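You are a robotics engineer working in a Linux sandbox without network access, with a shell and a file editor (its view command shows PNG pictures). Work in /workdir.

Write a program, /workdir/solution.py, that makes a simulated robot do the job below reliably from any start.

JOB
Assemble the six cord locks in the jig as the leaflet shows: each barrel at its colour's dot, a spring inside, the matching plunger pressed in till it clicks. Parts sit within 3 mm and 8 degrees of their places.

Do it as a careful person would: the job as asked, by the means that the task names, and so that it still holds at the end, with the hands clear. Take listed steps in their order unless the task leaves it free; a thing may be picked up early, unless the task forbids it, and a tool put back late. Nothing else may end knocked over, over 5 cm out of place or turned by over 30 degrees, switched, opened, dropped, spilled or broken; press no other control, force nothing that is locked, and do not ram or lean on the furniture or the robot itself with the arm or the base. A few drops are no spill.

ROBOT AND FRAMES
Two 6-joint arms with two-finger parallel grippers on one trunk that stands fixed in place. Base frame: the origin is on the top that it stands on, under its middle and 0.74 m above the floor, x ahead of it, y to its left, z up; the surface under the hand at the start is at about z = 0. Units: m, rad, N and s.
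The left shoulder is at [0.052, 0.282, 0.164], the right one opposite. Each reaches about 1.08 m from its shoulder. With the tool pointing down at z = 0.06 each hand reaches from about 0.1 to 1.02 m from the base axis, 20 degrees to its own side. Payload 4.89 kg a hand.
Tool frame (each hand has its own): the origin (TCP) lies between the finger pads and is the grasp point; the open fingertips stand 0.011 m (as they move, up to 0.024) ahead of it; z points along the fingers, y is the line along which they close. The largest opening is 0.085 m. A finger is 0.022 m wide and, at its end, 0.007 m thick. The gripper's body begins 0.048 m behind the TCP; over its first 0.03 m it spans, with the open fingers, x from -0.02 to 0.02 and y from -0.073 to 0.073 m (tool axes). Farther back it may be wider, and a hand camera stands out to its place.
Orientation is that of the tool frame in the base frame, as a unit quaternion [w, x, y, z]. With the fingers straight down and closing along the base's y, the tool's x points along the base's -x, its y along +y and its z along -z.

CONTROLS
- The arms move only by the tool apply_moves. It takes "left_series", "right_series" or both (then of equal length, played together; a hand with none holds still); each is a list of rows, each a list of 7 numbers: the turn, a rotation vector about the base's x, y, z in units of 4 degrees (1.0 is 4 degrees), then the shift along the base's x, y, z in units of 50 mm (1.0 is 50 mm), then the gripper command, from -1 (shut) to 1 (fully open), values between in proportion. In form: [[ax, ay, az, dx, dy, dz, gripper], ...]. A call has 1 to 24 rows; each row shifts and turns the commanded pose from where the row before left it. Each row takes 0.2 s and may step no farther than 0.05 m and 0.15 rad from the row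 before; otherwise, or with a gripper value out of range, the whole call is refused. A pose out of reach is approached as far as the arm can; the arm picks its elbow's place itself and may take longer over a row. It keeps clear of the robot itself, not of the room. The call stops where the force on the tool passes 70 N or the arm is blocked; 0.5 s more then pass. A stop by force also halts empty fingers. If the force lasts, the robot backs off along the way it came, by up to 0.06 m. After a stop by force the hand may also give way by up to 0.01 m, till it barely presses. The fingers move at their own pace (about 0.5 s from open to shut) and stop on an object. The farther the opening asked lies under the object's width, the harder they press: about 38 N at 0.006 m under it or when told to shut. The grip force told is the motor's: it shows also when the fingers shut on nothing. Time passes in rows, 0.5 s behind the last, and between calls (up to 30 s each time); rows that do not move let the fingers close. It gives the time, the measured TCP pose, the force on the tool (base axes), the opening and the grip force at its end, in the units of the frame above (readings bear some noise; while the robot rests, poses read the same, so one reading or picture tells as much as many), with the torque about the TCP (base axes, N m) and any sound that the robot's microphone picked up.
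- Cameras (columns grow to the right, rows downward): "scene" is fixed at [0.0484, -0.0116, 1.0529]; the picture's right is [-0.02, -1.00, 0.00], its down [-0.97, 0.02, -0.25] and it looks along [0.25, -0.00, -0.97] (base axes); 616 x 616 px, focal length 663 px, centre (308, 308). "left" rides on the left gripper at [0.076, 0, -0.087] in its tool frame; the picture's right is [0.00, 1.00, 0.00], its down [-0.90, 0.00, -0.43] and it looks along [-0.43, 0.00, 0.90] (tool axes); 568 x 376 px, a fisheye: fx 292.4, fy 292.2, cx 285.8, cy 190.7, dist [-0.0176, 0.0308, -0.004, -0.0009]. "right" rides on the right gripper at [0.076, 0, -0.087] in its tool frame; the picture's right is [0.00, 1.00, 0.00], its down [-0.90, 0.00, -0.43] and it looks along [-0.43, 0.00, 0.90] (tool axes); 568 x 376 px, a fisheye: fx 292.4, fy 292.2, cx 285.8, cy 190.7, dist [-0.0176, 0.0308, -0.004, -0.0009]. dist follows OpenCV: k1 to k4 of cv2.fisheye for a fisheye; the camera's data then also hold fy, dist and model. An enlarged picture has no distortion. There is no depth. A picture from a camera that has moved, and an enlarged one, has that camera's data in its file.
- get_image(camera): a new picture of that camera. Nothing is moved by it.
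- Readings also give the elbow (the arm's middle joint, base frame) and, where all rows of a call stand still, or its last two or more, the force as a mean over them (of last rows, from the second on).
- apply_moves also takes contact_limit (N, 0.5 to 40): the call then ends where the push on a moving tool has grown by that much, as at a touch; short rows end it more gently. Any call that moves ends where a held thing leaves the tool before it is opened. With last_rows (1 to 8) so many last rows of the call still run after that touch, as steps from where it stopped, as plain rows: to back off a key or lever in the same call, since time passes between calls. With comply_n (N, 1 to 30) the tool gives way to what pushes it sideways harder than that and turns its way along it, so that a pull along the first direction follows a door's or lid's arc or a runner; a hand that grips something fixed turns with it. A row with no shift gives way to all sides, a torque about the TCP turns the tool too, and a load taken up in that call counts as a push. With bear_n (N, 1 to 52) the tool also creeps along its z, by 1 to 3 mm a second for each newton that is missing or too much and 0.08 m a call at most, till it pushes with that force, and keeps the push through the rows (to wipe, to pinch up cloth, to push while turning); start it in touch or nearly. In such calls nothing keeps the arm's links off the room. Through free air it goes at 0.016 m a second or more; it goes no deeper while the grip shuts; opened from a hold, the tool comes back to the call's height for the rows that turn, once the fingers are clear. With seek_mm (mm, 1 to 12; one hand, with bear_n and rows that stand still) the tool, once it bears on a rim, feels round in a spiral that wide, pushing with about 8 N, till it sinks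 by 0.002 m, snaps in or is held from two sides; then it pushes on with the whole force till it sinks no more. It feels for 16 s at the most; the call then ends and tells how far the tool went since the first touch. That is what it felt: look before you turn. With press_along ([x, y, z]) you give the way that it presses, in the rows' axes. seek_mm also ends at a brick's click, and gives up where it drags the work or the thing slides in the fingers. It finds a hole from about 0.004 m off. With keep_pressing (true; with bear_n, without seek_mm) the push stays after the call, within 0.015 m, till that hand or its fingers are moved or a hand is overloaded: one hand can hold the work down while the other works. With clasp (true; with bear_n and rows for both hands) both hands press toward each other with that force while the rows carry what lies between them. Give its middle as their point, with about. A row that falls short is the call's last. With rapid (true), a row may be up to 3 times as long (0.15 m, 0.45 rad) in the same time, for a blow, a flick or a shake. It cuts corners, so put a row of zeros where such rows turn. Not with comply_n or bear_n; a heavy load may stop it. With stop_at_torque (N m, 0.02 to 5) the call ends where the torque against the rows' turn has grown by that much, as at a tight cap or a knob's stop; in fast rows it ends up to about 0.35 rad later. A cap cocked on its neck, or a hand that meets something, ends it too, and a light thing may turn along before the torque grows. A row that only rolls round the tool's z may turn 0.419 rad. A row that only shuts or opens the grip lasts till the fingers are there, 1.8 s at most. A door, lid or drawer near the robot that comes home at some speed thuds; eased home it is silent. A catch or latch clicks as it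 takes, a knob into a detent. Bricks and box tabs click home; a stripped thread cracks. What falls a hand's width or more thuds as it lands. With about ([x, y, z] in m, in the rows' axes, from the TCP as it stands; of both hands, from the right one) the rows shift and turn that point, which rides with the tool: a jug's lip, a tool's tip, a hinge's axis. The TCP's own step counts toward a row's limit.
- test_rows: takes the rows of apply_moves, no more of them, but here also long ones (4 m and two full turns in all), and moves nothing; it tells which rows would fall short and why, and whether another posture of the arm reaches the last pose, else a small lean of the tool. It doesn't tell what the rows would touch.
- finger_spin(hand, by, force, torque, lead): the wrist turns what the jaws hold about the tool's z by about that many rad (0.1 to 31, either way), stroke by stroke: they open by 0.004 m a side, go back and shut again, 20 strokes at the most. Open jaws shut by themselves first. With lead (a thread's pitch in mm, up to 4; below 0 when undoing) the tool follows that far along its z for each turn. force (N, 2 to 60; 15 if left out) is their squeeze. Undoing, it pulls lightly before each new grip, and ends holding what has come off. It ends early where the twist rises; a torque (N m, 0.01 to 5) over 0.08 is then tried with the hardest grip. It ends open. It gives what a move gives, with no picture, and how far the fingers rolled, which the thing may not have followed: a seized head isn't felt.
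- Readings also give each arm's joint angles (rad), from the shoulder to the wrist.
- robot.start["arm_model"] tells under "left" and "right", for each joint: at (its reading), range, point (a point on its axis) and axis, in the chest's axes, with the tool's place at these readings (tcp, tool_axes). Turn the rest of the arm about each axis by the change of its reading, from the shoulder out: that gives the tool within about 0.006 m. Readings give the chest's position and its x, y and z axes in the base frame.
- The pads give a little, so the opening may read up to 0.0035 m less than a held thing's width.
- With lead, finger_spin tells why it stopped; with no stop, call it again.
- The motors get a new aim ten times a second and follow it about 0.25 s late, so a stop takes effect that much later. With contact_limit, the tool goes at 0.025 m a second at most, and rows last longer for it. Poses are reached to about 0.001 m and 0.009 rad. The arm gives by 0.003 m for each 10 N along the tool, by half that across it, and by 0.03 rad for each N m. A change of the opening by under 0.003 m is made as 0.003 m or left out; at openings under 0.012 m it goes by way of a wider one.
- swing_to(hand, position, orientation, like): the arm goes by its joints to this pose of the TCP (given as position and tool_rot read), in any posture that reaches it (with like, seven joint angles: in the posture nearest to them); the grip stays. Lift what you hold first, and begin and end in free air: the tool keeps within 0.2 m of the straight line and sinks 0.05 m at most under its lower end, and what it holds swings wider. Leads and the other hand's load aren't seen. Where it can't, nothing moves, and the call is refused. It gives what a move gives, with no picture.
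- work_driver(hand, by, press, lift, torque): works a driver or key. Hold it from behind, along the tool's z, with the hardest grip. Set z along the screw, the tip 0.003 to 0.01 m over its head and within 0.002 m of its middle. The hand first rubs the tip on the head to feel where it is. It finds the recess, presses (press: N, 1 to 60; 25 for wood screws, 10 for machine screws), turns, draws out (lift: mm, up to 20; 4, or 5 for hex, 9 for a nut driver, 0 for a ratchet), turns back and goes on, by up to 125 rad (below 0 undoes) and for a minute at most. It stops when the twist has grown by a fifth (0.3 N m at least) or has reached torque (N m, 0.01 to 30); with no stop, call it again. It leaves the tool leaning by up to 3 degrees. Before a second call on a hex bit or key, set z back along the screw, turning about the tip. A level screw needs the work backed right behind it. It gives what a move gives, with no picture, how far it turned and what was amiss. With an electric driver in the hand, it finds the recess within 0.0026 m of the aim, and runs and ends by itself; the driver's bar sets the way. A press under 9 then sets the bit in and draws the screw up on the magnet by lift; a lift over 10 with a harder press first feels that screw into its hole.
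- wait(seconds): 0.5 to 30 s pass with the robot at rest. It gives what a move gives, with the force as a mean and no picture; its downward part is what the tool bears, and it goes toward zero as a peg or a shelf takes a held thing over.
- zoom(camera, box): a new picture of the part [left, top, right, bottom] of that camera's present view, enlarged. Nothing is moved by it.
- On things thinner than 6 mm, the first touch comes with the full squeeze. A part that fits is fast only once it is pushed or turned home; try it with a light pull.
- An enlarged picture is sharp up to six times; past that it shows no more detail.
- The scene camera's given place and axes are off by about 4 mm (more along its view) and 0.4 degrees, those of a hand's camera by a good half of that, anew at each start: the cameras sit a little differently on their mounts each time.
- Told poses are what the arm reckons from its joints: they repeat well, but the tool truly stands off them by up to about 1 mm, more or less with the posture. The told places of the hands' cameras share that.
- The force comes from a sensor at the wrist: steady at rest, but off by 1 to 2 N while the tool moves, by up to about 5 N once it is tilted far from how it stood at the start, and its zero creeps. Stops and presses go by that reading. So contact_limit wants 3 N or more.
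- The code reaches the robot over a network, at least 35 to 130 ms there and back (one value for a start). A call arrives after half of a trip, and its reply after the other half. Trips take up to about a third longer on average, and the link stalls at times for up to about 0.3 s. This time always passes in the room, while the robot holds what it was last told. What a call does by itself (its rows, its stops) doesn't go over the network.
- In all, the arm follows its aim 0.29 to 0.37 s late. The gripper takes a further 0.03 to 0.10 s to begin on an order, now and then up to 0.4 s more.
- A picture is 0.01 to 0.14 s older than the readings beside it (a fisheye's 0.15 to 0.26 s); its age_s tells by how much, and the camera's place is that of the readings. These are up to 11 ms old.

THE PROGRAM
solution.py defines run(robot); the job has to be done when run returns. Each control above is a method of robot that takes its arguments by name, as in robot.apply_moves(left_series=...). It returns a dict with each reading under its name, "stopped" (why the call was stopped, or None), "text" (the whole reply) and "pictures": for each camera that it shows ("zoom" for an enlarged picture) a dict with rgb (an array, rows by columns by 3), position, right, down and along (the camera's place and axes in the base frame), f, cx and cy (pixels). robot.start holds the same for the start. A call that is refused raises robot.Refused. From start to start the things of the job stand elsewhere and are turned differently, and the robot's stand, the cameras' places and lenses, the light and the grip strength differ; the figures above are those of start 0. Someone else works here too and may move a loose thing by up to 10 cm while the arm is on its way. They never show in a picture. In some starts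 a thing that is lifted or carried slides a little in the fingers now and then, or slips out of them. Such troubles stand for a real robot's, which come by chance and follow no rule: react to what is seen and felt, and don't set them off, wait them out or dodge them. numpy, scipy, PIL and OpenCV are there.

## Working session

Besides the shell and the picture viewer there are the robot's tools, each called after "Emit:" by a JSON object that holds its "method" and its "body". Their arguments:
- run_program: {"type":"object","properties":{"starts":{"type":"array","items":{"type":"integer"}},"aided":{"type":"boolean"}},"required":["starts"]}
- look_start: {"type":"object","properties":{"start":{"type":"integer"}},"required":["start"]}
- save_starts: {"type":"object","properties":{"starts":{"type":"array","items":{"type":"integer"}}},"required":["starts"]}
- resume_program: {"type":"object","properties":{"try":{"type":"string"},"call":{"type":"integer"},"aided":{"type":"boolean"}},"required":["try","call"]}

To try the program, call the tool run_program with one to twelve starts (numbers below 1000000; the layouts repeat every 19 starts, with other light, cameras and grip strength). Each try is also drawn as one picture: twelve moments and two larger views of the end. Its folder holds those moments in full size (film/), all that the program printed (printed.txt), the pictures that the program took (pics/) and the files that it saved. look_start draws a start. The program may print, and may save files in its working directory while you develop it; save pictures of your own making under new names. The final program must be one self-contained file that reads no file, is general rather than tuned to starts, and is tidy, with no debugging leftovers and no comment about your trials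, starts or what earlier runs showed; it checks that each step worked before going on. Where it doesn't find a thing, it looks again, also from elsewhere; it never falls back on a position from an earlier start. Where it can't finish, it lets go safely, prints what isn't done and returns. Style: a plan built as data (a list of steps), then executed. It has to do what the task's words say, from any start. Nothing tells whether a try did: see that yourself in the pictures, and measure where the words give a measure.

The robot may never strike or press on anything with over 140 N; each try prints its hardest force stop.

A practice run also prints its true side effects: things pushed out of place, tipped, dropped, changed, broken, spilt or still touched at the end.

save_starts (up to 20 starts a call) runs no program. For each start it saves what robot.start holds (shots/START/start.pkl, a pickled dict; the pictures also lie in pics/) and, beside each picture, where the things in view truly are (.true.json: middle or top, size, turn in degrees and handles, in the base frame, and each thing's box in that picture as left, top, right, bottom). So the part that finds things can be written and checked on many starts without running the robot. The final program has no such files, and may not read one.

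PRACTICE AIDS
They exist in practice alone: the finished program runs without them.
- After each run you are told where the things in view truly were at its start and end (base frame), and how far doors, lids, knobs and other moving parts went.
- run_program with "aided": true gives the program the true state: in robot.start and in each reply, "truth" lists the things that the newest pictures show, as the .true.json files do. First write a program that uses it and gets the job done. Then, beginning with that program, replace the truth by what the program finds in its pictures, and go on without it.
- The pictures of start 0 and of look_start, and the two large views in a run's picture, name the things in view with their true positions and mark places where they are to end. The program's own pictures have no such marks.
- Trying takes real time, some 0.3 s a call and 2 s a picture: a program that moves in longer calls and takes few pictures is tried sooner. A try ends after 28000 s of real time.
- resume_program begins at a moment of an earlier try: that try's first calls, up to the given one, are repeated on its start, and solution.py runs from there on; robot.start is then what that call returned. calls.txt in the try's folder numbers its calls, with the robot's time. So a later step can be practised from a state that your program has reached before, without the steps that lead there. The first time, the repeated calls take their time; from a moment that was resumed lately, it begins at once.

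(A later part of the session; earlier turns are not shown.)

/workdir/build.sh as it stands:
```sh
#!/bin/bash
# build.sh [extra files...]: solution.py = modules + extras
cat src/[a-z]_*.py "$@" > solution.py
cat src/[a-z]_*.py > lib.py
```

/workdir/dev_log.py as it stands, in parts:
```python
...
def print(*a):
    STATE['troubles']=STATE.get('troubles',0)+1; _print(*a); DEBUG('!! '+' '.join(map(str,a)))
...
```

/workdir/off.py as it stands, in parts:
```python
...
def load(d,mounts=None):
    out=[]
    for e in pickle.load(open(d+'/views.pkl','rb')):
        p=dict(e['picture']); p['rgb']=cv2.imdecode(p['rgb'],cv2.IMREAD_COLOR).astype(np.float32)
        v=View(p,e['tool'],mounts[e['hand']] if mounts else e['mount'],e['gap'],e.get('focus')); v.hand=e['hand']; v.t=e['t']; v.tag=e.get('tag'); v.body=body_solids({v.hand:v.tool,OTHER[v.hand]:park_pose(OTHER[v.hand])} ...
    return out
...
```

View /workdir/runs/048_start223/film.png

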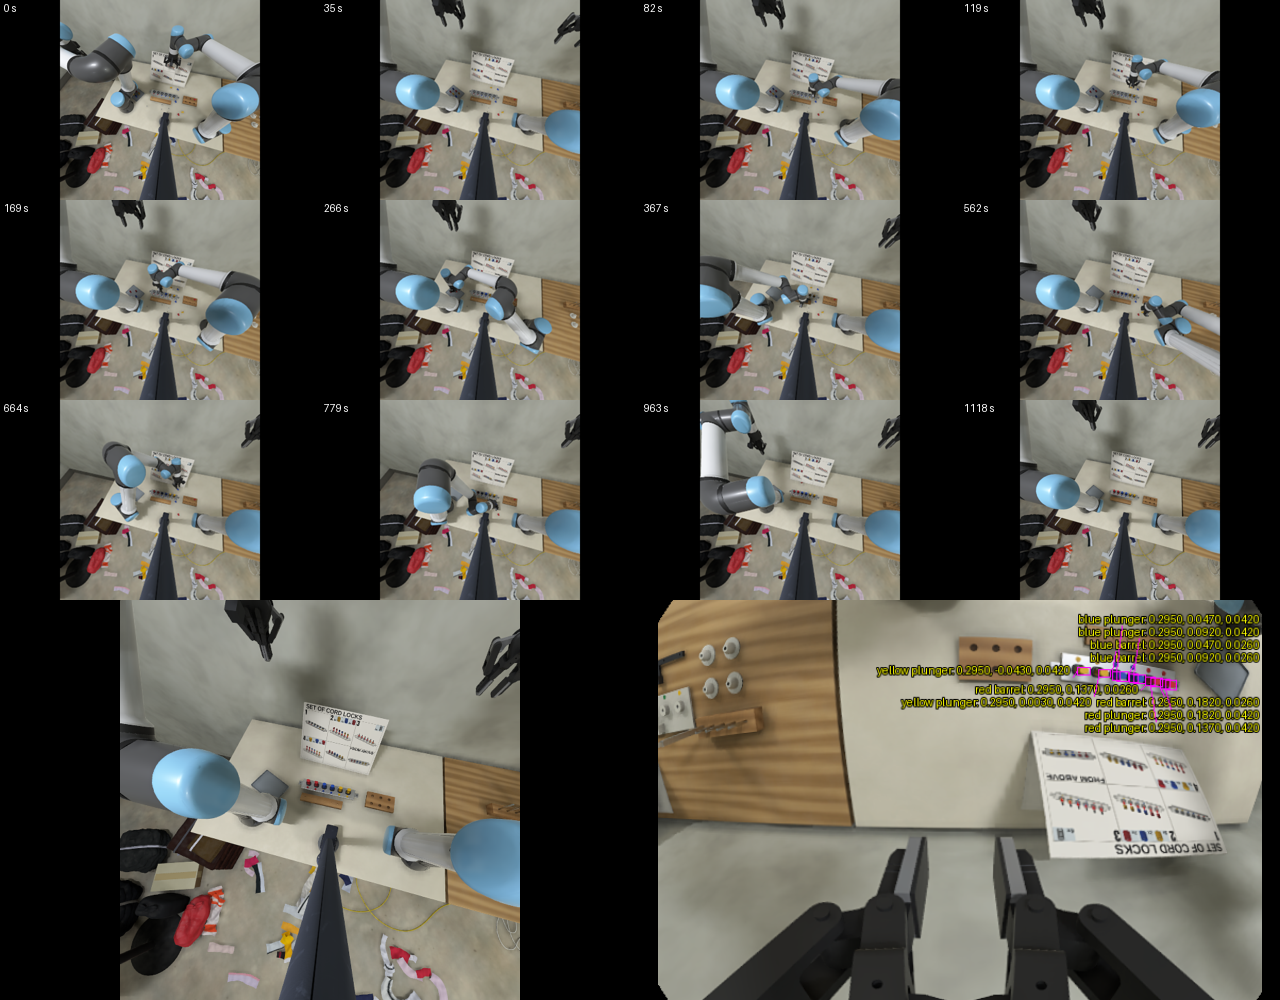

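View /workdir/v/ends.png

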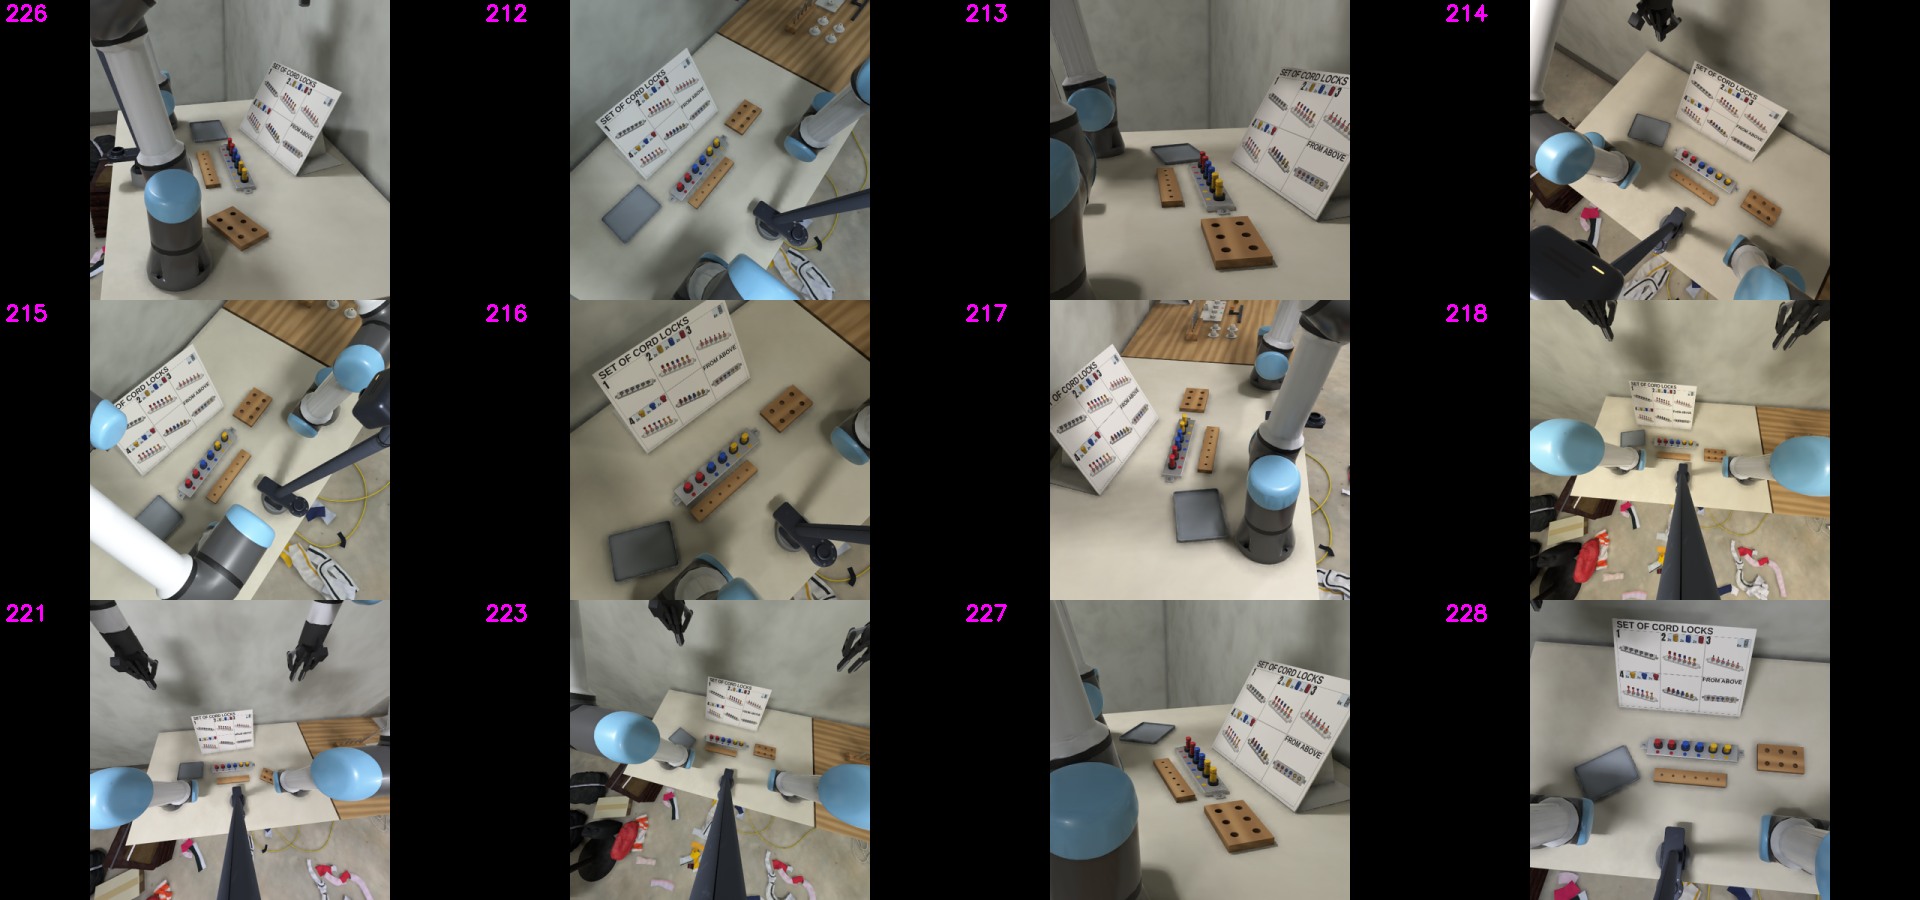

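Emit:
{"method": "run_program", "body": {"starts": [219,220,222,224,225,229,230,233,237,242,245,247]}}

```text
start 219: the program ran to its end; ended at 744 s after 542 calls; force stops 0; side effects: none; picture: runs/049_start219/film.png
truly, at the start (base frame, m): red barrel middle [0.278, 0.257, 0.018], turned -83.0 degrees; small spring middle [0.214, 0.136, 0.008], turned 92.0 degrees; red barrel middle [0.235, 0.303, 0.018], turned -105.0 degrees; blue barrel middle [0.232, 0.213, 0.018], turned -88.0 degrees; small spring middle [0.254, -0.179, 0.008], turned 108.0 degrees; blue barrel middle [0.279, 0.302, 0.018], turned -71.0 degrees; yellow barrel middle [0.233, 0.258, 0.018], turned -97.0 degrees; small spring middle [0.233, -0.234, 0.008], turned 64.0 degrees; yellow barrel middle [0.277, 0.212, 0.018], turned -80.0 degrees; red plunger middle [0.217, -0.374, 0.017], turned -85.0 degrees; red plunger middle [0.265, -0.415, 0.017], turned -85.0 degrees; blue plunger middle [0.367, -0.175, 0.007], turned -14.0 degrees; blue plunger middle [0.262, -0.37, 0.017], turned -85.0 degrees; yellow plunger middle [0.22, -0.419, 0.017], turned -85.0 degrees; yellow plunger middle [0.384, -0.349, 0.007], turned 73.0 degrees; leaflet middle [0.517, -0.083, 0.133], turned -87.0 degrees
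truly, at the end (base frame, m): red barrel middle [0.295, 0.032, 0.026], turned -89.0 degrees; red barrel middle [0.295, -0.013, 0.026], turned -90.0 degrees; blue barrel middle [0.295, -0.103, 0.026], turned -90.0 degrees; blue barrel middle [0.295, -0.057, 0.026], turned -94.0 degrees; yellow barrel middle [0.295, -0.148, 0.026], turned -94.0 degrees; yellow barrel middle [0.295, -0.192, 0.026], turned -90.0 degrees; red plunger middle [0.295, 0.032, 0.042], turned 90.0 degrees; red plunger middle [0.295, -0.013, 0.042], turned -90.0 degrees; blue plunger middle [0.295, -0.057, 0.042], turned 87.0 degrees; blue plunger middle [0.295, -0.103, 0.042], turned -90.0 degrees; yellow plunger middle [0.295, -0.192, 0.042], turned -91.0 degrees; yellow plunger middle [0.295, -0.148, 0.042], turned 88.0 degrees
All six cord locks are assembled.

start 220: the program ran to its end; ended at 886 s after 616 calls; force stops 0; side effects: none; picture: runs/049_start220/film.png
truly, at the start (base frame, m): red barrel middle [0.251, 0.304, 0.018], turned -94.0 degrees; small spring middle [0.245, 0.06, 0.008], turned 66.0 degrees; red barrel middle [0.216, 0.357, 0.018], turned -116.0 degrees; small spring middle [0.233, 0.006, 0.008], turned 78.0 degrees; blue barrel middle [0.198, 0.269, 0.018], turned -99.0 degrees; blue barrel middle [0.26, 0.348, 0.018], turned -82.0 degrees; small spring middle [0.142, 0.009, 0.008], turned -172.0 degrees; yellow barrel middle [0.207, 0.313, 0.018], turned -108.0 degrees; small spring middle [0.228, -0.15, 0.008], turned 53.0 degrees; yellow barrel middle [0.242, 0.26, 0.018], turned -91.0 degrees; red plunger middle [0.247, -0.382, 0.007], turned 28.0 degrees; blue plunger middle [0.286, -0.268, 0.007], turned -88.0 degrees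; blue plunger middle [0.218, -0.261, 0.017], turned -90.0 degrees; yellow plunger middle [0.173, -0.306, 0.017], turned -90.0 degrees; yellow plunger middle [0.339, -0.212, 0.007], turned -44.0 degrees; leaflet middle [0.542, 0.073, 0.133], turned -97.0 degrees
truly, at the end (base frame, m): red barrel middle [0.295, 0.083, 0.026], turned -93.0 degrees; red barrel middle [0.295, 0.038, 0.026], turned 90.0 degrees; blue barrel middle [0.295, -0.052, 0.026], turned -91.0 degrees; blue barrel middle [0.295, -0.007, 0.026], turned 86.0 degrees; yellow barrel middle [0.295, -0.142, 0.026], turned 91.0 degrees; yellow barrel middle [0.295, -0.098, 0.026], turned -92.0 degrees; red plunger middle [0.295, 0.038, 0.042], turned -90.0 degrees; red plunger middle [0.295, 0.083, 0.042], turned 89.0 degrees; blue plunger middle [0.295, -0.007, 0.042], turned 87.0 degrees; blue plunger middle [0.295, -0.052, 0.042], turned -90.0 degrees; yellow plunger middle [0.295, -0.142, 0.042], turned -89.0 degrees; yellow plunger middle [0.295, -0.098, 0.042], turned -92.0 degrees
All six cord locks are assembled.

start 222: the program ran to its end; ended at 880 s after 639 calls; force stops 0; side effects: none; picture: runs/049_start222/film.png
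truly, at the start (base frame, m): red barrel middle [0.273, 0.236, 0.018], turned -112.0 degrees; small spring middle [0.224, 0.114, 0.008], turned 53.0 degrees; red barrel middle [0.257, 0.297, 0.018], turned -134.0 degrees; small spring middle [0.415, 0.069, 0.008], turned -161.0 degrees; blue barrel middle [0.212, 0.22, 0.018], turned -117.0 degrees; small spring middle [0.205, -0.017, 0.008], turned 109.0 degrees; blue barrel middle [0.296, 0.274, 0.018], turned -100.0 degrees; small spring middle [0.166, -0.164, 0.008], turned 57.0 degrees; yellow barrel middle [0.234, 0.258, 0.018], turned -126.0 degrees; small spring middle [0.179, -0.104, 0.008], turned 108.0 degrees; yellow barrel middle [0.251, 0.197, 0.018], turned -109.0 degrees; small spring middle [0.287, -0.198, 0.008], turned -149.0 degrees; red plunger middle [0.217, -0.356, 0.017], turned -80.0 degrees; red plunger middle [0.525, -0.386, 0.007], turned 66.0 degrees; blue plunger middle [0.269, -0.24, 0.007], turned -151.0 degrees; blue plunger middle [0.336, -0.35, 0.007], turned 139.0 degrees
truly, at the end (base frame, m): red barrel middle [0.345, 0.038, 0.026], turned 88.0 degrees; red barrel middle [0.345, 0.083, 0.026], turned -88.0 degrees; blue barrel middle [0.345, -0.007, 0.026], turned -88.0 degrees; blue barrel middle [0.345, -0.052, 0.026], turned 91.0 degrees; yellow barrel middle [0.345, -0.097, 0.026], turned 92.0 degrees; yellow barrel middle [0.345, -0.142, 0.026], turned 93.0 degrees; red plunger middle [0.345, 0.083, 0.042], turned 91.0 degrees; red plunger middle [0.345, 0.038, 0.042], turned 90.0 degrees; blue plunger middle [0.345, -0.007, 0.042], turned 91.0 degrees; blue plunger middle [0.345, -0.052, 0.042], turned 90.0 degrees; yellow plunger middle [0.345, -0.097, 0.042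], turned 92.0 degrees; yellow plunger middle [0.345, -0.142, 0.042], turned 93.0 degrees
set the plunger in seat 5: the fingers met something 9 mm too early
All six cord locks are assembled.

start 224: the simulator could not run this start; take another

start 225: the program ran to its end; ended at 938 s after 658 calls; force stops 0; side effects: none; picture: runs/049_start225/film.png
truly, at the start (base frame, m): red barrel middle [0.339, 0.281, 0.018], turned -53.0 degrees; red barrel middle [0.278, 0.299, 0.018], turned -75.0 degrees; small spring middle [0.176, 0.108, 0.008], turned -155.0 degrees; blue barrel middle [0.321, 0.22, 0.018], turned -58.0 degrees; small spring middle [0.393, -0.036, 0.008], turned 105.0 degrees; blue barrel middle [0.317, 0.32, 0.018], turned -41.0 degrees; small spring middle [0.272, -0.178, 0.008], turned -28.0 degrees; yellow barrel middle [0.299, 0.259, 0.018], turned -67.0 degrees; small spring middle [0.224, -0.199, 0.008], turned 44.0 degrees; yellow barrel middle [0.36, 0.241, 0.018], turned -50.0 degrees; small spring middle [0.204, -0.141, 0.008], turned -106.0 degrees; red plunger middle [0.249, -0.386, 0.007], turned -53.0 degrees; red plunger middle [0.402, -0.438, 0.007], turned 23.0 degrees; blue plunger middle [0.306, -0.262, 0.017], turned -113.0 degrees; blue plunger middle [0.492, -0.347, 0.007], turned -36.0 degrees; yellow plunger middle [0.367, -0.458, 0.007], turned -97.0 degrees
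truly, at the end (base frame, m): red barrel middle [0.345, 0.038, 0.026], turned 89.0 degrees; red barrel middle [0.345, 0.083, 0.026], turned -88.0 degrees; blue barrel middle [0.345, -0.052, 0.026], turned 91.0 degrees; blue barrel middle [0.345, -0.007, 0.026], turned 88.0 degrees; yellow barrel middle [0.345, -0.098, 0.026], turned 89.0 degrees; yellow barrel middle [0.345, -0.142, 0.026], turned 93.0 degrees; red plunger middle [0.345, 0.038, 0.042], turned -90.0 degrees; red plunger middle [0.345, 0.083, 0.042], turned -90.0 degrees; blue plunger middle [0.345, -0.052, 0.042], turned -89.0 degrees; blue plunger middle [0.345, -0.007, 0.042], turned 90.0 degrees; yellow plunger middle [0.345, -0.142, 0.042], turned 93.0 degrees; yellow plunger middle [0.345, -0.098, 0.042], turned 87.0 degrees
All six cord locks are assembled.

start 229: the program ran to its end; ended at 852 s after 602 calls; force stops 0; side effects: none; picture: runs/049_start229/film.png
truly, at the start (base frame, m): red barrel middle [0.23, 0.21, 0.018], turned -103.0 degrees; small spring middle [0.233, 0.035, 0.008], turned 88.0 degrees; red barrel middle [0.204, 0.268, 0.018], turned -125.0 degrees; small spring middle [0.118, -0.009, 0.008], turned -45.0 degrees; blue barrel middle [0.172, 0.184, 0.018], turned -108.0 degrees; small spring middle [0.237, -0.031, 0.008], turned 109.0 degrees; blue barrel middle [0.246, 0.252, 0.018], turned -91.0 degrees; small spring middle [0.242, 0.067, 0.008], turned 47.0 degrees; yellow barrel middle [0.188, 0.226, 0.018], turned -117.0 degrees; yellow barrel middle [0.214, 0.168, 0.018], turned -100.0 degrees; small spring middle [0.148, -0.149, 0.008], turned 70.0 degrees; red plunger middle [0.181, -0.276, 0.017], turned -105.0 degrees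; red plunger middle [0.319, -0.506, 0.007], turned 137.0 degrees; blue plunger middle [0.193, -0.233, 0.017], turned -105.0 degrees; blue plunger middle [0.36, -0.222, 0.007], turned -58.0 degrees; yellow plunger middle [0.17, -0.32, 0.017], turned -105.0 degrees
truly, at the end (base frame, m): red barrel middle [0.295, 0.083, 0.026], turned 91.0 degrees; red barrel middle [0.295, 0.038, 0.026], turned 90.0 degrees; blue barrel middle [0.295, -0.008, 0.026], turned 87.0 degrees; blue barrel middle [0.295, -0.052, 0.026], turned -90.0 degrees; yellow barrel middle [0.295, -0.142, 0.026], turned -90.0 degrees; yellow barrel middle [0.295, -0.097, 0.026], turned -92.0 degrees; red plunger middle [0.295, 0.038, 0.042], turned -91.0 degrees; red plunger middle [0.295, 0.083, 0.042], turned 89.0 degrees; blue plunger middle [0.295, -0.052, 0.042], turned -90.0 degrees; blue plunger middle [0.295, -0.008, 0.042], turned 88.0 degrees; yellow plunger middle [0.295, -0.142, 0.042], turned -90.0 degrees; yellow plunger middle [0.295, -0.097, 0.042], turned 90.0 degrees
All six cord locks are assembled.

start 230: the program ran to its end; ended at 866 s after 593 calls; force stops 0; side effects: none; picture: runs/049_start230/film.png
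truly, at the start (base frame, m): red barrel middle [0.258, 0.403, 0.018], turned -110.0 degrees; small spring middle [0.257, 0.276, 0.008], turned -112.0 degrees; red barrel middle [0.239, 0.463, 0.018], turned -132.0 degrees; blue barrel middle [0.198, 0.384, 0.018], turned -115.0 degrees; small spring middle [0.072, 0.084, 0.008], turned -113.0 degrees; blue barrel middle [0.279, 0.442, 0.018], turned -98.0 degrees; small spring middle [0.166, 0.043, 0.008], turned -46.0 degrees; yellow barrel middle [0.218, 0.423, 0.018], turned -124.0 degrees; small spring middle [0.134, -0.012, 0.008], turned -77.0 degrees; yellow barrel middle [0.237, 0.363, 0.018], turned -107.0 degrees; small spring middle [0.065, 0.036, 0.008], turned -159.0 degrees; red plunger middle [0.195, -0.185, 0.017], turned -74.0 degrees; red plunger middle [0.406, -0.259, 0.007], turned -113.0 degrees; blue plunger middle [0.182, -0.142, 0.017], turned -74.0 degrees; blue plunger middle [0.344, -0.042, 0.007], turned -109.0 degrees; yellow plunger middle [0.208, -0.228, 0.017], turned -74.0 degrees
truly, at the end (base frame, m): red barrel middle [0.295, 0.187, 0.026], turned -90.0 degrees; red barrel middle [0.296, 0.232, 0.026], turned 90.0 degrees; blue barrel middle [0.295, 0.142, 0.026], turned 86.0 degrees; blue barrel middle [0.295, 0.097, 0.026], turned -90.0 degrees; yellow barrel middle [0.295, 0.052, 0.026], turned 90.0 degrees; yellow barrel middle [0.295, 0.008, 0.026], turned -90.0 degrees; red plunger middle [0.295, 0.187, 0.042], turned 90.0 degrees; red plunger middle [0.295, 0.232, 0.042], turned -92.0 degrees; blue plunger middle [0.295, 0.097, 0.042], turned -90.0 degrees; blue plunger middle [0.295, 0.142, 0.042], turned 89.0 degrees; yellow plunger middle [0.295, 0.008, 0.042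], turned 90.0 degrees; yellow plunger middle [0.295, 0.052, 0.042], turned 90.0 degrees
All six cord locks are assembled.

start 233: the program ran to its end; ended at 826 s after 607 calls; force stops 0; side effects: none; picture: runs/049_start233/film.png
truly, at the start (base frame, m): red barrel middle [0.327, 0.355, 0.018], turned -65.0 degrees; small spring middle [0.1, 0.123, 0.008], turned 100.0 degrees; red barrel middle [0.271, 0.385, 0.018], turned -87.0 degrees; small spring middle [0.164, 0.168, 0.008], turned 105.0 degrees; blue barrel middle [0.297, 0.299, 0.018], turned -70.0 degrees; small spring middle [0.122, 0.155, 0.008], turned 11.0 degrees; blue barrel middle [0.314, 0.398, 0.018], turned -53.0 degrees; small spring middle [0.108, 0.018, 0.008], turned 140.0 degrees; yellow barrel middle [0.284, 0.342, 0.018], turned -79.0 degrees; small spring middle [0.135, -0.114, 0.008], turned 73.0 degrees; yellow barrel middle [0.34, 0.312, 0.018], turned -62.0 degrees; small spring middle [0.087, -0.065, 0.008], turned -63.0 degrees; red plunger middle [0.18, -0.159, 0.007], turned -164.0 degrees; red plunger middle [0.307, -0.315, 0.017], turned -90.0 degrees; blue plunger middle [0.403, -0.041, 0.007], turned -121.0 degrees; blue plunger middle [0.378, -0.193, 0.007], turned -172.0 degrees
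truly, at the end (base frame, m): red barrel middle [0.295, 0.132, 0.026], turned 89.0 degrees; red barrel middle [0.295, 0.088, 0.026], turned -87.0 degrees; blue barrel middle [0.295, 0.043, 0.026], turned -86.0 degrees; blue barrel middle [0.295, -0.002, 0.026], turned 91.0 degrees; yellow barrel middle [0.295, -0.093, 0.026], turned -90.0 degrees; yellow barrel middle [0.295, -0.047, 0.026], turned 88.0 degrees; red plunger middle [0.295, 0.132, 0.042], turned 89.0 degrees; red plunger middle [0.295, 0.088, 0.042], turned -91.0 degrees; blue plunger middle [0.295, -0.002, 0.042], turned 89.0 degrees; blue plunger middle [0.295, 0.043, 0.042], turned 90.0 degrees; yellow plunger middle [0.295, -0.093, 0.042], turned -90.0 degrees; yellow plunger middle [0.295, -0.047, 0.042], turned 88.0 degrees
All six cord locks are assembled.

start 237: the program ran to its end; ended at 929 s after 687 calls; force stops 0; side effects: none; picture: runs/049_start237/film.png
truly, at the start (base frame, m): red barrel middle [0.276, 0.386, 0.018], turned -69.0 degrees; small spring middle [0.091, 0.201, 0.008], turned -57.0 degrees; red barrel middle [0.222, 0.42, 0.018], turned -91.0 degrees; small spring middle [0.076, 0.115, 0.008], turned -72.0 degrees; blue barrel middle [0.242, 0.332, 0.018], turned -74.0 degrees; small spring middle [0.035, 0.157, 0.008], turned -7.0 degrees; blue barrel middle [0.266, 0.43, 0.018], turned -57.0 degrees; small spring middle [0.188, 0.063, 0.008], turned -149.0 degrees; yellow barrel middle [0.232, 0.376, 0.018], turned -83.0 degrees; small spring middle [0.067, -0.07, 0.008], turned 10.0 degrees; yellow barrel middle [0.286, 0.343, 0.018], turned -66.0 degrees; small spring middle [0.04, 0.114, 0.008], turned -153.0 degrees; red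 plunger middle [0.15, -0.218, 0.017], turned -90.0 degrees; red plunger middle [0.392, -0.132, 0.007], turned 46.0 degrees; blue plunger middle [0.167, -0.129, 0.007], turned 82.0 degrees; blue plunger middle [0.264, -0.206, 0.007], turned 145.0 degrees
truly, at the end (base frame, m): red barrel middle [0.245, 0.137, 0.026], turned -88.0 degrees; red barrel middle [0.245, 0.182, 0.026], turned -91.0 degrees; blue barrel middle [0.245, 0.093, 0.026], turned -87.0 degrees; blue barrel middle [0.245, 0.048, 0.026], turned -87.0 degrees; yellow barrel middle [0.245, 0.003, 0.026], turned -93.0 degrees; yellow barrel middle [0.245, -0.042, 0.026], turned -90.0 degrees; red plunger middle [0.245, 0.137, 0.042], turned -90.0 degrees; red plunger middle [0.245, 0.182, 0.042], turned -92.0 degrees; blue plunger middle [0.245, 0.093, 0.042], turned 92.0 degrees; blue plunger middle [0.245, 0.048, 0.042], turned 90.0 degrees; yellow plunger middle [0.245, -0.042, 0.042], turned -90.0 degrees; yellow plunger middle [0.245, 0.003, 0.042], turned 88.0 degrees
All six cord locks are assembled.

start 242: the program ran to its end; ended at 1043 s after 756 calls; force stops 0; side effects: none; picture: runs/049_start242/film.png
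truly, at the start (base frame, m): red barrel middle [0.25, 0.383, 0.018], turned -106.0 degrees; small spring middle [0.212, 0.179, 0.017], turned -89.0 degrees; red barrel middle [0.228, 0.443, 0.018], turned -128.0 degrees; small spring middle [0.114, 0.213, 0.008], turned 38.0 degrees; blue barrel middle [0.191, 0.361, 0.018], turned -111.0 degrees; small spring middle [0.148, -0.016, 0.008], turned -90.0 degrees; blue barrel middle [0.269, 0.424, 0.018], turned -94.0 degrees; small spring middle [0.119, 0.055, 0.008], turned 112.0 degrees; yellow barrel middle [0.209, 0.402, 0.018], turned -120.0 degrees; small spring middle [0.167, 0.062, 0.008], turned -49.0 degrees; yellow barrel middle [0.231, 0.342, 0.018], turned -103.0 degrees; red plunger middle [0.108, -0.125, 0.007], turned 129.0 degrees; red plunger middle [0.307, -0.265, 0.017], turned -90.0 degrees; blue plunger middle [0.239, -0.073, 0.007], turned 131.0 degrees; blue plunger middle [0.394, -0.069, 0.007], turned 145.0 degrees; yellow plunger middle [0.143, -0.161, 0.007], turned 14.0 degrees
truly, at the end (base frame, m): red barrel middle [0.295, 0.137, 0.026], turned -90.0 degrees; red barrel middle [0.295, 0.183, 0.026], turned -91.0 degrees; blue barrel middle [0.295, 0.093, 0.026], turned -93.0 degrees; blue barrel middle [0.295, 0.048, 0.026], turned -93.0 degrees; yellow barrel middle [0.295, 0.003, 0.026], turned 87.0 degrees; yellow barrel middle [0.295, -0.043, 0.026], turned -93.0 degrees; red plunger middle [0.295, 0.183, 0.042], turned -91.0 degrees; red plunger middle [0.295, 0.137, 0.042], turned -90.0 degrees; blue plunger middle [0.295, 0.093, 0.042], turned 90.0 degrees; blue plunger middle [0.295, 0.048, 0.042], turned -92.0 degrees; yellow plunger middle [0.295, 0.003, 0.042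], turned 89.0 degrees; yellow plunger middle [0.295, -0.043, 0.042], turned 87.0 degrees
set the barrel in seat 4: the blue barrel is no longer there
set the plunger in seat 3: the fingers met something 2 mm too early
All six cord locks are assembled.

start 245: the program ran to its end; ended at 958 s after 730 calls; force stops 0; side effects: none; picture: runs/049_start245/film.png
truly, at the start (base frame, m): red barrel middle [0.267, 0.322, 0.018], turned -82.0 degrees; red barrel middle [0.222, 0.367, 0.018], turned -104.0 degrees; small spring middle [0.129, 0.159, 0.008], turned -42.0 degrees; blue barrel middle [0.222, 0.277, 0.018], turned -87.0 degrees; blue barrel middle [0.267, 0.367, 0.018], turned -70.0 degrees; small spring middle [0.201, 0.186, 0.008], turned 102.0 degrees; yellow barrel middle [0.222, 0.322, 0.018], turned -96.0 degrees; small spring middle [0.331, 0.032, 0.008], turned 39.0 degrees; yellow barrel middle [0.267, 0.277, 0.018], turned -79.0 degrees; red plunger middle [0.202, -0.321, 0.017], turned -63.0 degrees; red plunger middle [0.262, -0.341, 0.017], turned -63.0 degrees; blue plunger middle [0.183, -0.126, 0.007], turned 76.0 degrees; blue plunger middle [0.242, -0.301, 0.017], turned -63.0 degrees; yellow plunger middle [0.222, -0.361, 0.017], turned -63.0 degrees; yellow plunger middle [0.394, -0.167, 0.007], turned 161.0 degrees; leaflet middle [0.512, 0.135, 0.133], turned -77.0 degrees
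truly, at the end (base frame, m): red barrel middle [0.295, 0.132, 0.026], turned 86.0 degrees; red barrel middle [0.295, 0.087, 0.026], turned 90.0 degrees; blue barrel middle [0.295, 0.043, 0.026], turned 86.0 degrees; blue barrel middle [0.295, -0.002, 0.026], turned 90.0 degrees; yellow barrel middle [0.295, -0.093, 0.026], turned 87.0 degrees; yellow barrel middle [0.295, -0.047, 0.026], turned -86.0 degrees; red plunger middle [0.295, 0.132, 0.042], turned 88.0 degrees; red plunger middle [0.295, 0.087, 0.042], turned -91.0 degrees; blue plunger middle [0.295, -0.002, 0.042], turned 88.0 degrees; blue plunger middle [0.295, 0.043, 0.042], turned -90.0 degrees; yellow plunger middle [0.295, -0.093, 0.042], turned 89.0 degrees; yellow plunger middle [0.295, -0.047, 0.042], turned 91.0 degrees
set the plunger in seat 3: it is not in the fingers
set the plunger in seat 3: the fingers met something 21 mm too early
set the plunger in seat 4: it has turned in the fingers
All six cord locks are assembled.

start 247: the program ran to its end; ended at 911 s after 681 calls; force stops 0; side effects: none; picture: runs/049_start247/film.png
truly, at the start (base frame, m): red barrel middle [0.256, 0.249, 0.018], turned -50.0 degrees; red barrel middle [0.194, 0.263, 0.018], turned -72.0 degrees; blue barrel middle [0.242, 0.187, 0.018], turned -55.0 degrees; blue barrel middle [0.232, 0.287, 0.018], turned -38.0 degrees; yellow barrel middle [0.218, 0.225, 0.018], turned -64.0 degrees; yellow barrel middle [0.28, 0.211, 0.018], turned -47.0 degrees; red plunger middle [0.234, -0.277, 0.007], turned 139.0 degrees; red plunger middle [0.527, -0.317, 0.007], turned 27.0 degrees; blue plunger middle [0.312, -0.275, 0.017], turned -90.0 degrees; blue plunger middle [0.357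, -0.32, 0.017], turned -90.0 degrees; yellow plunger middle [0.243, -0.333, 0.007], turned 93.0 degrees; yellow plunger middle [0.358, -0.197, 0.009], turned 115.0 degrees; leaflet middle [0.575, 0.025, 0.133], turned -90.0 degrees; plunger holder middle [0.335, -0.32, 0.008], turned -90.0 degrees
truly, at the end (base frame, m): red barrel middle [0.345, 0.083, 0.026], turned -92.0 degrees; red barrel middle [0.345, 0.038, 0.026], turned -89.0 degrees; blue barrel middle [0.345, -0.007, 0.026], turned -90.0 degrees; blue barrel middle [0.345, -0.053, 0.026], turned 92.0 degrees; yellow barrel middle [0.345, -0.098, 0.026], turned -93.0 degrees; yellow barrel middle [0.345, -0.142, 0.026], turned -89.0 degrees; red plunger middle [0.345, 0.038, 0.042], turned 91.0 degrees; red plunger middle [0.345, 0.083, 0.042], turned 91.0 degrees; blue plunger middle [0.345, -0.007, 0.042], turned -90.0 degrees; blue plunger middle [0.345, -0.053, 0.042], turned -89.0 degrees; yellow plunger middle [0.345, -0.142, 0.042], turned 92.0 degrees; yellow plunger middle [0.345, -0.098, 0.042], turned 87.0 degrees
set the barrel in seat 1: the yellow barrel is no longer there
set the barrel in seat 1: the fingers met something 4 mm too early
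set the plunger in seat 1: the yellow plunger cannot be gripped where it lies
All six cord locks are assembled.
```

Emit:
{"method": "run_program", "body": {"starts": [243]}}

```text
start 243: the program ran to its end; ended at 1024 s after 719 calls; force stops 1, the hardest at 70 N; side effects: none; picture: runs/050_start243/film.png
truly, at the start (base frame, m): red barrel middle [0.396, 0.375, 0.018], turned -87.0 degrees; small spring middle [0.156, 0.174, 0.008], turned 178.0 degrees; red barrel middle [0.355, 0.424, 0.018], turned -109.0 degrees; small spring middle [0.136, 0.009, 0.008], turned -89.0 degrees; blue barrel middle [0.348, 0.334, 0.018], turned -92.0 degrees; small spring middle [0.294, 0.135, 0.008], turned -37.0 degrees; blue barrel middle [0.4, 0.42, 0.018], turned -75.0 degrees; small spring middle [0.14, 0.071, 0.008], turned 54.0 degrees; yellow barrel middle [0.351, 0.379, 0.018], turned -101.0 degrees; small spring middle [0.18, -0.061, 0.008], turned -161.0 degrees; yellow barrel middle [0.393, 0.33, 0.018], turned -84.0 degrees; small spring middle [0.114, 0.061, 0.008], turned 16.0 degrees; red plunger middle [0.259, -0.231, 0.017], turned -98.0 degrees; red plunger middle [0.518, -0.207, 0.007], turned -112.0 degrees; blue plunger middle [0.322, -0.092, 0.008], turned 76.0 degrees; blue plunger middle [0.454, -0.214, 0.007], turned 164.0 degrees
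truly, at the end (base frame, m): red barrel middle [0.345, 0.182, 0.026], turned 88.0 degrees; red barrel middle [0.345, 0.137, 0.026], turned 88.0 degrees; blue barrel middle [0.345, 0.048, 0.026], turned 86.0 degrees; blue barrel middle [0.345, 0.093, 0.026], turned -87.0 degrees; yellow barrel middle [0.345, -0.043, 0.026], turned 91.0 degrees; yellow barrel middle [0.345, 0.002, 0.026], turned -92.0 degrees; red plunger middle [0.345, 0.137, 0.042], turned -92.0 degrees; red plunger middle [0.345, 0.182, 0.042], turned -91.0 degrees; blue plunger middle [0.345, 0.093, 0.042], turned 92.0 degrees; blue plunger middle [0.345, 0.048, 0.042], turned 88.0 degrees; yellow plunger middle [0.345, -0.043, 0.042], turned -89.0 degrees; yellow plunger middle [0.345, 0.002, 0.042], turned 88.0 degrees
set the plunger in seat 3: the blue plunger cannot be gripped where it lies
set the plunger in seat 6: it is not in the fingers
All six cord locks are assembled.
```

```bash
cd /workdir && python3 - <<'E'
import cv2,glob,numpy as np
ims=[]
for d in sorted(glob.glob('runs/049_start*')+glob.glob('runs/050_start*')):
    fs=sorted(glob.glob(d+'/film/*'))
    if not fs: continue
    im=cv2.imread(fs[-1])[:,120:520].copy()
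    cv2.putText(im,d[-3:],(5,20),0,0.7,(255,0,255),2); ims.append(im)
while len(ims)%4: ims.append(0*ims[0])
cv2.imwrite('v/ends2.png',np.vstack([np.hstack(ims[k:k+4]) for k in range(0,len(ims),4)]))
E
md5sum solution.py final_v2.py runs/048_start226/solution.py runs/050_start243/solution.py
grep -n -i -E 'start [0-9]|trial|debug|truth|earlier run|open\(|pickle|json|import ' solution.py
cat runs/048_start*/printed.txt runs/049_start*/printed.txt runs/050_start*/printed.txt | sed 's/^[^:]*: //; s/[0-9]\+ mm/N mm/; s/the \(red\|blue\|yellow\) [a-z]*/the part/' | sort | uniq -c
for p in 'not in the fingers' 'too early' 'no longer' 'turned in'; do echo "$p: $(grep -l "$p" runs/04[89]_start*/printed.txt runs/050_start*/printed.txt | wc -l)"; done
```

```text
e9643e2d2512161dc69e46a7c542489e  solution.py
e9643e2d2512161dc69e46a7c542489e  final_v2.py
e9643e2d2512161dc69e46a7c542489e  runs/048_start226/solution.py
e9643e2d2512161dc69e46a7c542489e  runs/050_start243/solution.py
7:from collections import Counter, deque
8:from collections.abc import Callable
9:from contextlib import suppress
10:from dataclasses import dataclass, field, replace
11:from functools import lru_cache, partial
12:from itertools import combinations, product
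14:import cv2
15:import numpy as np
16:from scipy.ndimage import binary_fill_holes, map_coordinates
17:from scipy.spatial.transform import Rotation
     24 All six cord locks are assembled.
      1 it does not go in
      1 it does not sit in its seat
      1 it has turned in the fingers
      7 it is not in the fingers
      5 the fingers met something N mm too early
      4 the part cannot be gripped where it lies
      5 the part is no longer there
not in the fingers: 7
too early: 5
no longer: 5
turned in: 1
```

View /workdir/v/ends2.png

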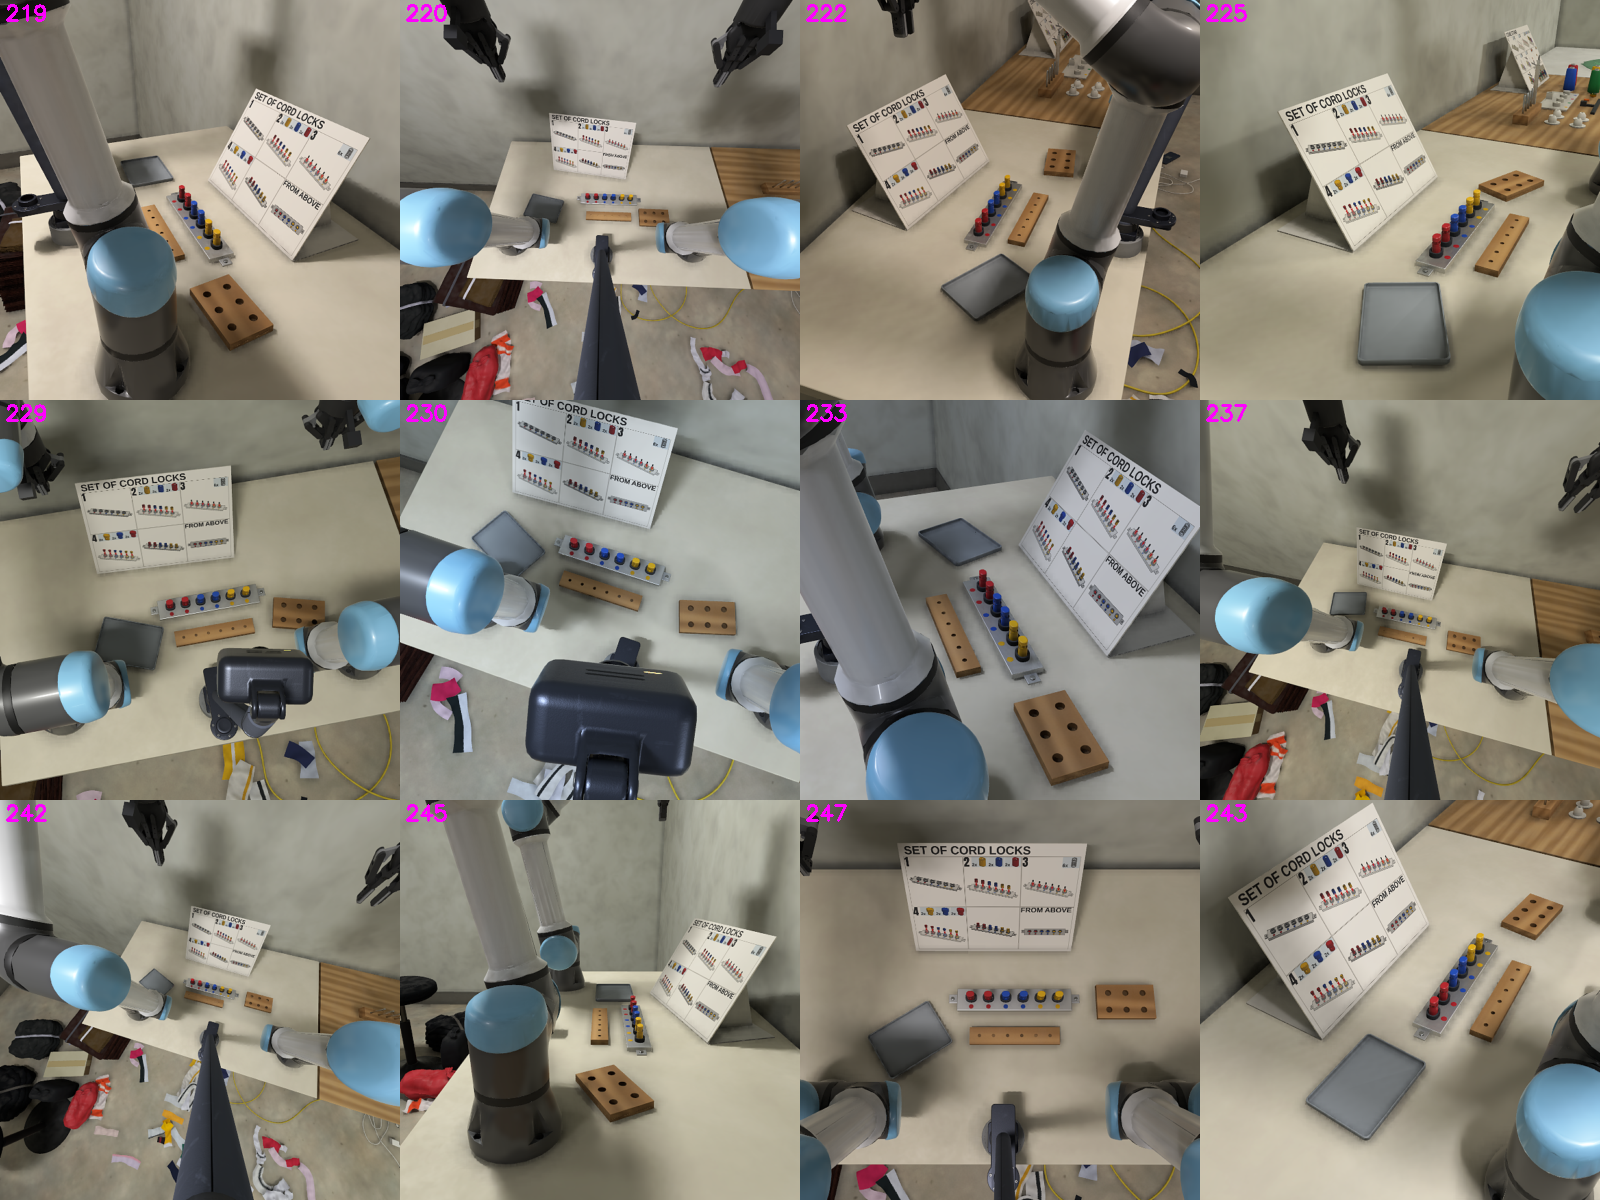

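```bash
cd /workdir && grep -v -E '(apply_moves|wait|zoom|get_image)$' runs/050_start243/calls.txt | head; python3 - <<'E'
import json,glob,re,numpy as np
calls=[l.split() for l in open('runs/050_start243/calls.txt') if l[0].isdigit()]
pics=sorted(glob.glob('runs/050_start243/pics/*.json'),key=lambda f:int(f.split('/')[-1].split('_')[0]))
pics=[p for p in pics if not p.split('/')[-1].startswith('000')]
pc=[c for c in calls if c[3] in('zoom','get_image')]
print(len(calls),len(pics),len(pc))
prev=0
for c,p in zip(pc,pics):
    j=json.load(open(p)); n=int(c[0])
    seq=''.join({'apply_moves':'m','wait':'w'}.get(x[3],'?') for x in calls[prev:n-1]); prev=n
    print(n,c[1],p.split('/')[-1][:3],np.round(np.array(j['position'])*1000).astype(int).tolist(),seq)
E
```

```text
719 114 114
6 8.7 007 [304, 286, 666] mmmmw
7 8.9 008 [304, 286, 666] 
8 9.0 009 [304, 286, 666] 
10 10.3 012 [304, -286, 667] w
11 10.4 013 [304, -286, 667] 
12 10.6 014 [304, -286, 667] 
17 16.3 020 [334, -462, 459] mmmw
20 19.4 023 [273, -461, 454] mw
23 22.8 027 [273, -230, 453] mw
26 25.9 030 [334, -231, 460] mw
29 29.3 034 [333, -1, 459] mw
32 32.3 037 [273, 0, 453] mw
36 38.9 042 [271, 210, 453] mmw
39 41.9 046 [332, 210, 460] mw
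42 45.3 049 [333, 420, 460] mw
45 48.4 053 [271, 420, 453] mw
48 53.2 057 [323, 69, 273] mw
52 60.8 062 [328, 308, 163] mmw
61 75.3 073 [344, 33, 172] mmwmwmmw
73 90.2 087 [345, -42, 220] mmwmmwmmwmw
86 107.3 104 [345, -43, 220] mmmwmmmmmmmw
90 113.8 109 [372, 403, 164] mmw
99 126.2 119 [346, 78, 172] mmwmwmmw
111 140.5 133 [345, 3, 218] mmwmmwmmwmw
124 158.2 149 [345, 2, 218] mmmwmmmmmmmw
129 168.0 155 [347, 262, 162] mmmw
139 184.1 166 [345, 123, 170] mmwmwmmmw
147 193.1 175 [345, 48, 219] mmwmmmw
151 199.6 180 [378, 492, 164] mmw
160 211.8 190 [345, 167, 173] mmwmwmmw
168 220.4 198 [346, 92, 220] mmwmmmw
172 228.9 203 [331, 353, 163] mmw
181 243.6 213 [345, 212, 173] mmwmwmmw
189 252.2 222 [346, 136, 221] mmwmmmw
194 261.9 228 [396, 300, 163] mmmw
204 277.8 239 [345, 257, 172] mmwmwmmmw
212 286.6 247 [345, 181, 220] mmwmmmw
216 292.6 252 [130, 129, 156] mmw
225 304.7 261 [345, 32, 187] mmwmwmmw
233 313.5 270 [345, -43, 220] mmwmmmw
246 331.4 284 [346, -44, 220] mmmwmmmmmmmw
250 337.9 288 [238, 188, 157] mmw
260 351.0 299 [344, 79, 187] mmwmwmwmw
268 359.7 308 [345, 1, 220] mmwmmmw
272 366.2 312 [156, 231, 169] mmw
281 377.9 321 [345, 105, 199] mmwmwmmw
289 386.7 330 [345, 46, 220] mmwmmmw
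293 391.7 334 [138, 144, 156] mmw
302 403.5 344 [346, 168, 186] mmwmwmmw
310 412.0 352 [344, 91, 220] mmwmmmw
314 417.8 356 [188, 60, 156] mmw
323 429.6 366 [346, 213, 187] mmwmwmmw
331 438.4 374 [346, 137, 220] mmwmmmw
334 441.9 377 [178, 25, 198] mw
337 446.4 381 [241, -125, 198] mw
342 458.7 386 [178, -137, 155] mmmw
351 471.2 396 [346, 107, 187] mmwmwmmw
360 486.3 405 [344, 182, 219] mmwmmmmw
365 495.6 411 [252, -203, 162] mmmw
374 507.2 420 [344, 32, 189] mmwmwmmw
382 515.9 428 [346, -44, 219] mmwmmmw
392 528.8 439 [402, 39, 197] mmmwmmwmw
395 532.9 442 [400, -138, 196] mw
399 540.6 446 [399, -50, 174] mmw
408 553.8 456 [214, 2, 96] mmwmwmmw
420 569.1 468 [346, 3, 219] mmwmmwmmwmw
430 582.2 479 [232, -93, 196] mmmwmmwmw
433 586.7 482 [384, -155, 196] mw
437 599.4 486 [392, -154, 196] mmw
440 603.5 489 [518, -279, 196] mw
444 611.2 493 [453, -220, 174] mmw
453 625.8 503 [215, 46, 94] mmwmwmmw
465 640.8 515 [347, 47, 219] mmwmmwmmwmw
475 654.2 526 [236, -92, 199] mmmwmmwmw
478 658.7 529 [386, -155, 199] mw
482 671.2 533 [324, -202, 121] mmw
493 686.4 545 [311, -99, 250] mmwmmwmmmw
496 689.7 548 [309, -179, 197] mw
499 693.8 551 [307, -3, 196] mw
503 703.3 555 [262, -161, 147] mmw
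517 723.1 570 [250, -189, 198] mmwmwmmmwmmmw
520 727.1 573 [252, -11, 197] mw
524 733.9 577 [267, -101, 175] mmw
533 747.9 586 [217, 91, 117] mmwmwmmw
541 757.5 594 [347, 91, 220] mmwmmmw
554 775.4 608 [346, 91, 220] mmmwmmmmmmmw
565 791.9 619 [258, -308, 165] mmmwmmwmmw
574 804.1 629 [346, 62, 189] mmwmwmmw
587 824.7 642 [346, 139, 220] mmwmmwmmwmmw
598 846.6 654 [429, -208, 196] mmwmmmwmmw
601 851.2 657 [518, -298, 196] mw
605 857.6 661 [503, -202, 174] mmw
616 877.0 672 [334, -422, 460] mmwmwmmwmw
619 880.0 675 [274, -422, 454] mw
622 883.4 678 [273, -191, 453] mw
625 886.4 681 [334, -191, 459] mw
628 889.9 684 [333, 40, 459] mw
631 892.9 688 [274, 38, 454] mw
635 899.7 692 [270, 250, 453] mmw
638 902.8 695 [332, 250, 459] mw
641 906.2 698 [333, 459, 459] mw
644 909.2 701 [272, 460, 454] mw
647 915.3 704 [375, 16, 198] mw
650 920.0 707 [462, -70, 197] mw
656 933.5 713 [457, 21, 175] mmmmw
666 950.8 724 [214, 184, 106] mmwmwmmmw
679 971.2 737 [346, 181, 219] mmwmmwmmwmmw
692 989.5 751 [344, 181, 220] mmmwmmmmmmmw
703 1006.2 762 [344, -42, 221] mmmwmmmwmw
706 1009.0 765 [344, 1, 220] mw
709 1011.8 768 [345, 47, 220] mw
712 1014.5 771 [345, 92, 220] mw
715 1017.2 774 [346, 136, 220] mw
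718 1019.9 777 [345, 181, 220] mw
```

```bash
cd /workdir && python3 - <<'E'
calls=[l.split() for l in open('runs/050_start243/calls.txt') if l[0].isdigit()]
t=[0]+[float(c[1]) for c in calls]
for a,b in ((73,86),(111,124),(233,246),(541,554),(679,692),(482,493),(503,517),(605,616)):
    print(a,b,' '.join(f"{calls[k-1][3][0]}{t[k]-t[k-1]:.1f}" for k in range(a+1,b+1)))
E
grep -n "force stop\|70 N\|passed" -r runs/050_start243/*.txt | head -3; cp solution.py final_v2.py; ./build.sh dev_log.py
```

```text
73 86 a1.0 a1.3 a3.8 w1.1 a1.6 a1.6 a0.9 a1.0 a1.2 a0.9 a1.4 w1.2 z0.1
111 124 a1.0 a1.4 a3.7 w1.2 a1.5 a1.6 a1.6 a0.9 a1.2 a1.0 a1.3 w1.1 z0.2
233 246 a1.3 a1.3 a3.8 w1.1 a1.6 a1.6 a1.6 a0.9 a1.2 a0.9 a1.4 w1.1 z0.1
541 554 a1.5 a3.5 a2.6 w1.1 a1.0 a0.9 a1.6 a1.0 a1.1 a1.0 a1.3 w1.1 z0.2
679 692 a1.3 a3.6 a2.5 w1.1 a1.6 a1.6 a0.9 a1.0 a1.2 a0.9 a1.4 w1.1 z0.1
482 493 a1.0 a2.3 w1.2 a1.3 a2.6 w1.1 a1.1 a1.0 a2.4 w1.1 z0.1
503 517 a1.0 a2.2 w1.1 a1.8 w1.1 a1.0 a2.1 a3.2 w1.1 a1.2 a0.9 a1.8 w1.1 z0.2
605 616 a1.0 a2.2 w1.1 a1.8 w1.1 a1.0 a4.8 w1.1 a4.0 w1.1 z0.2
```

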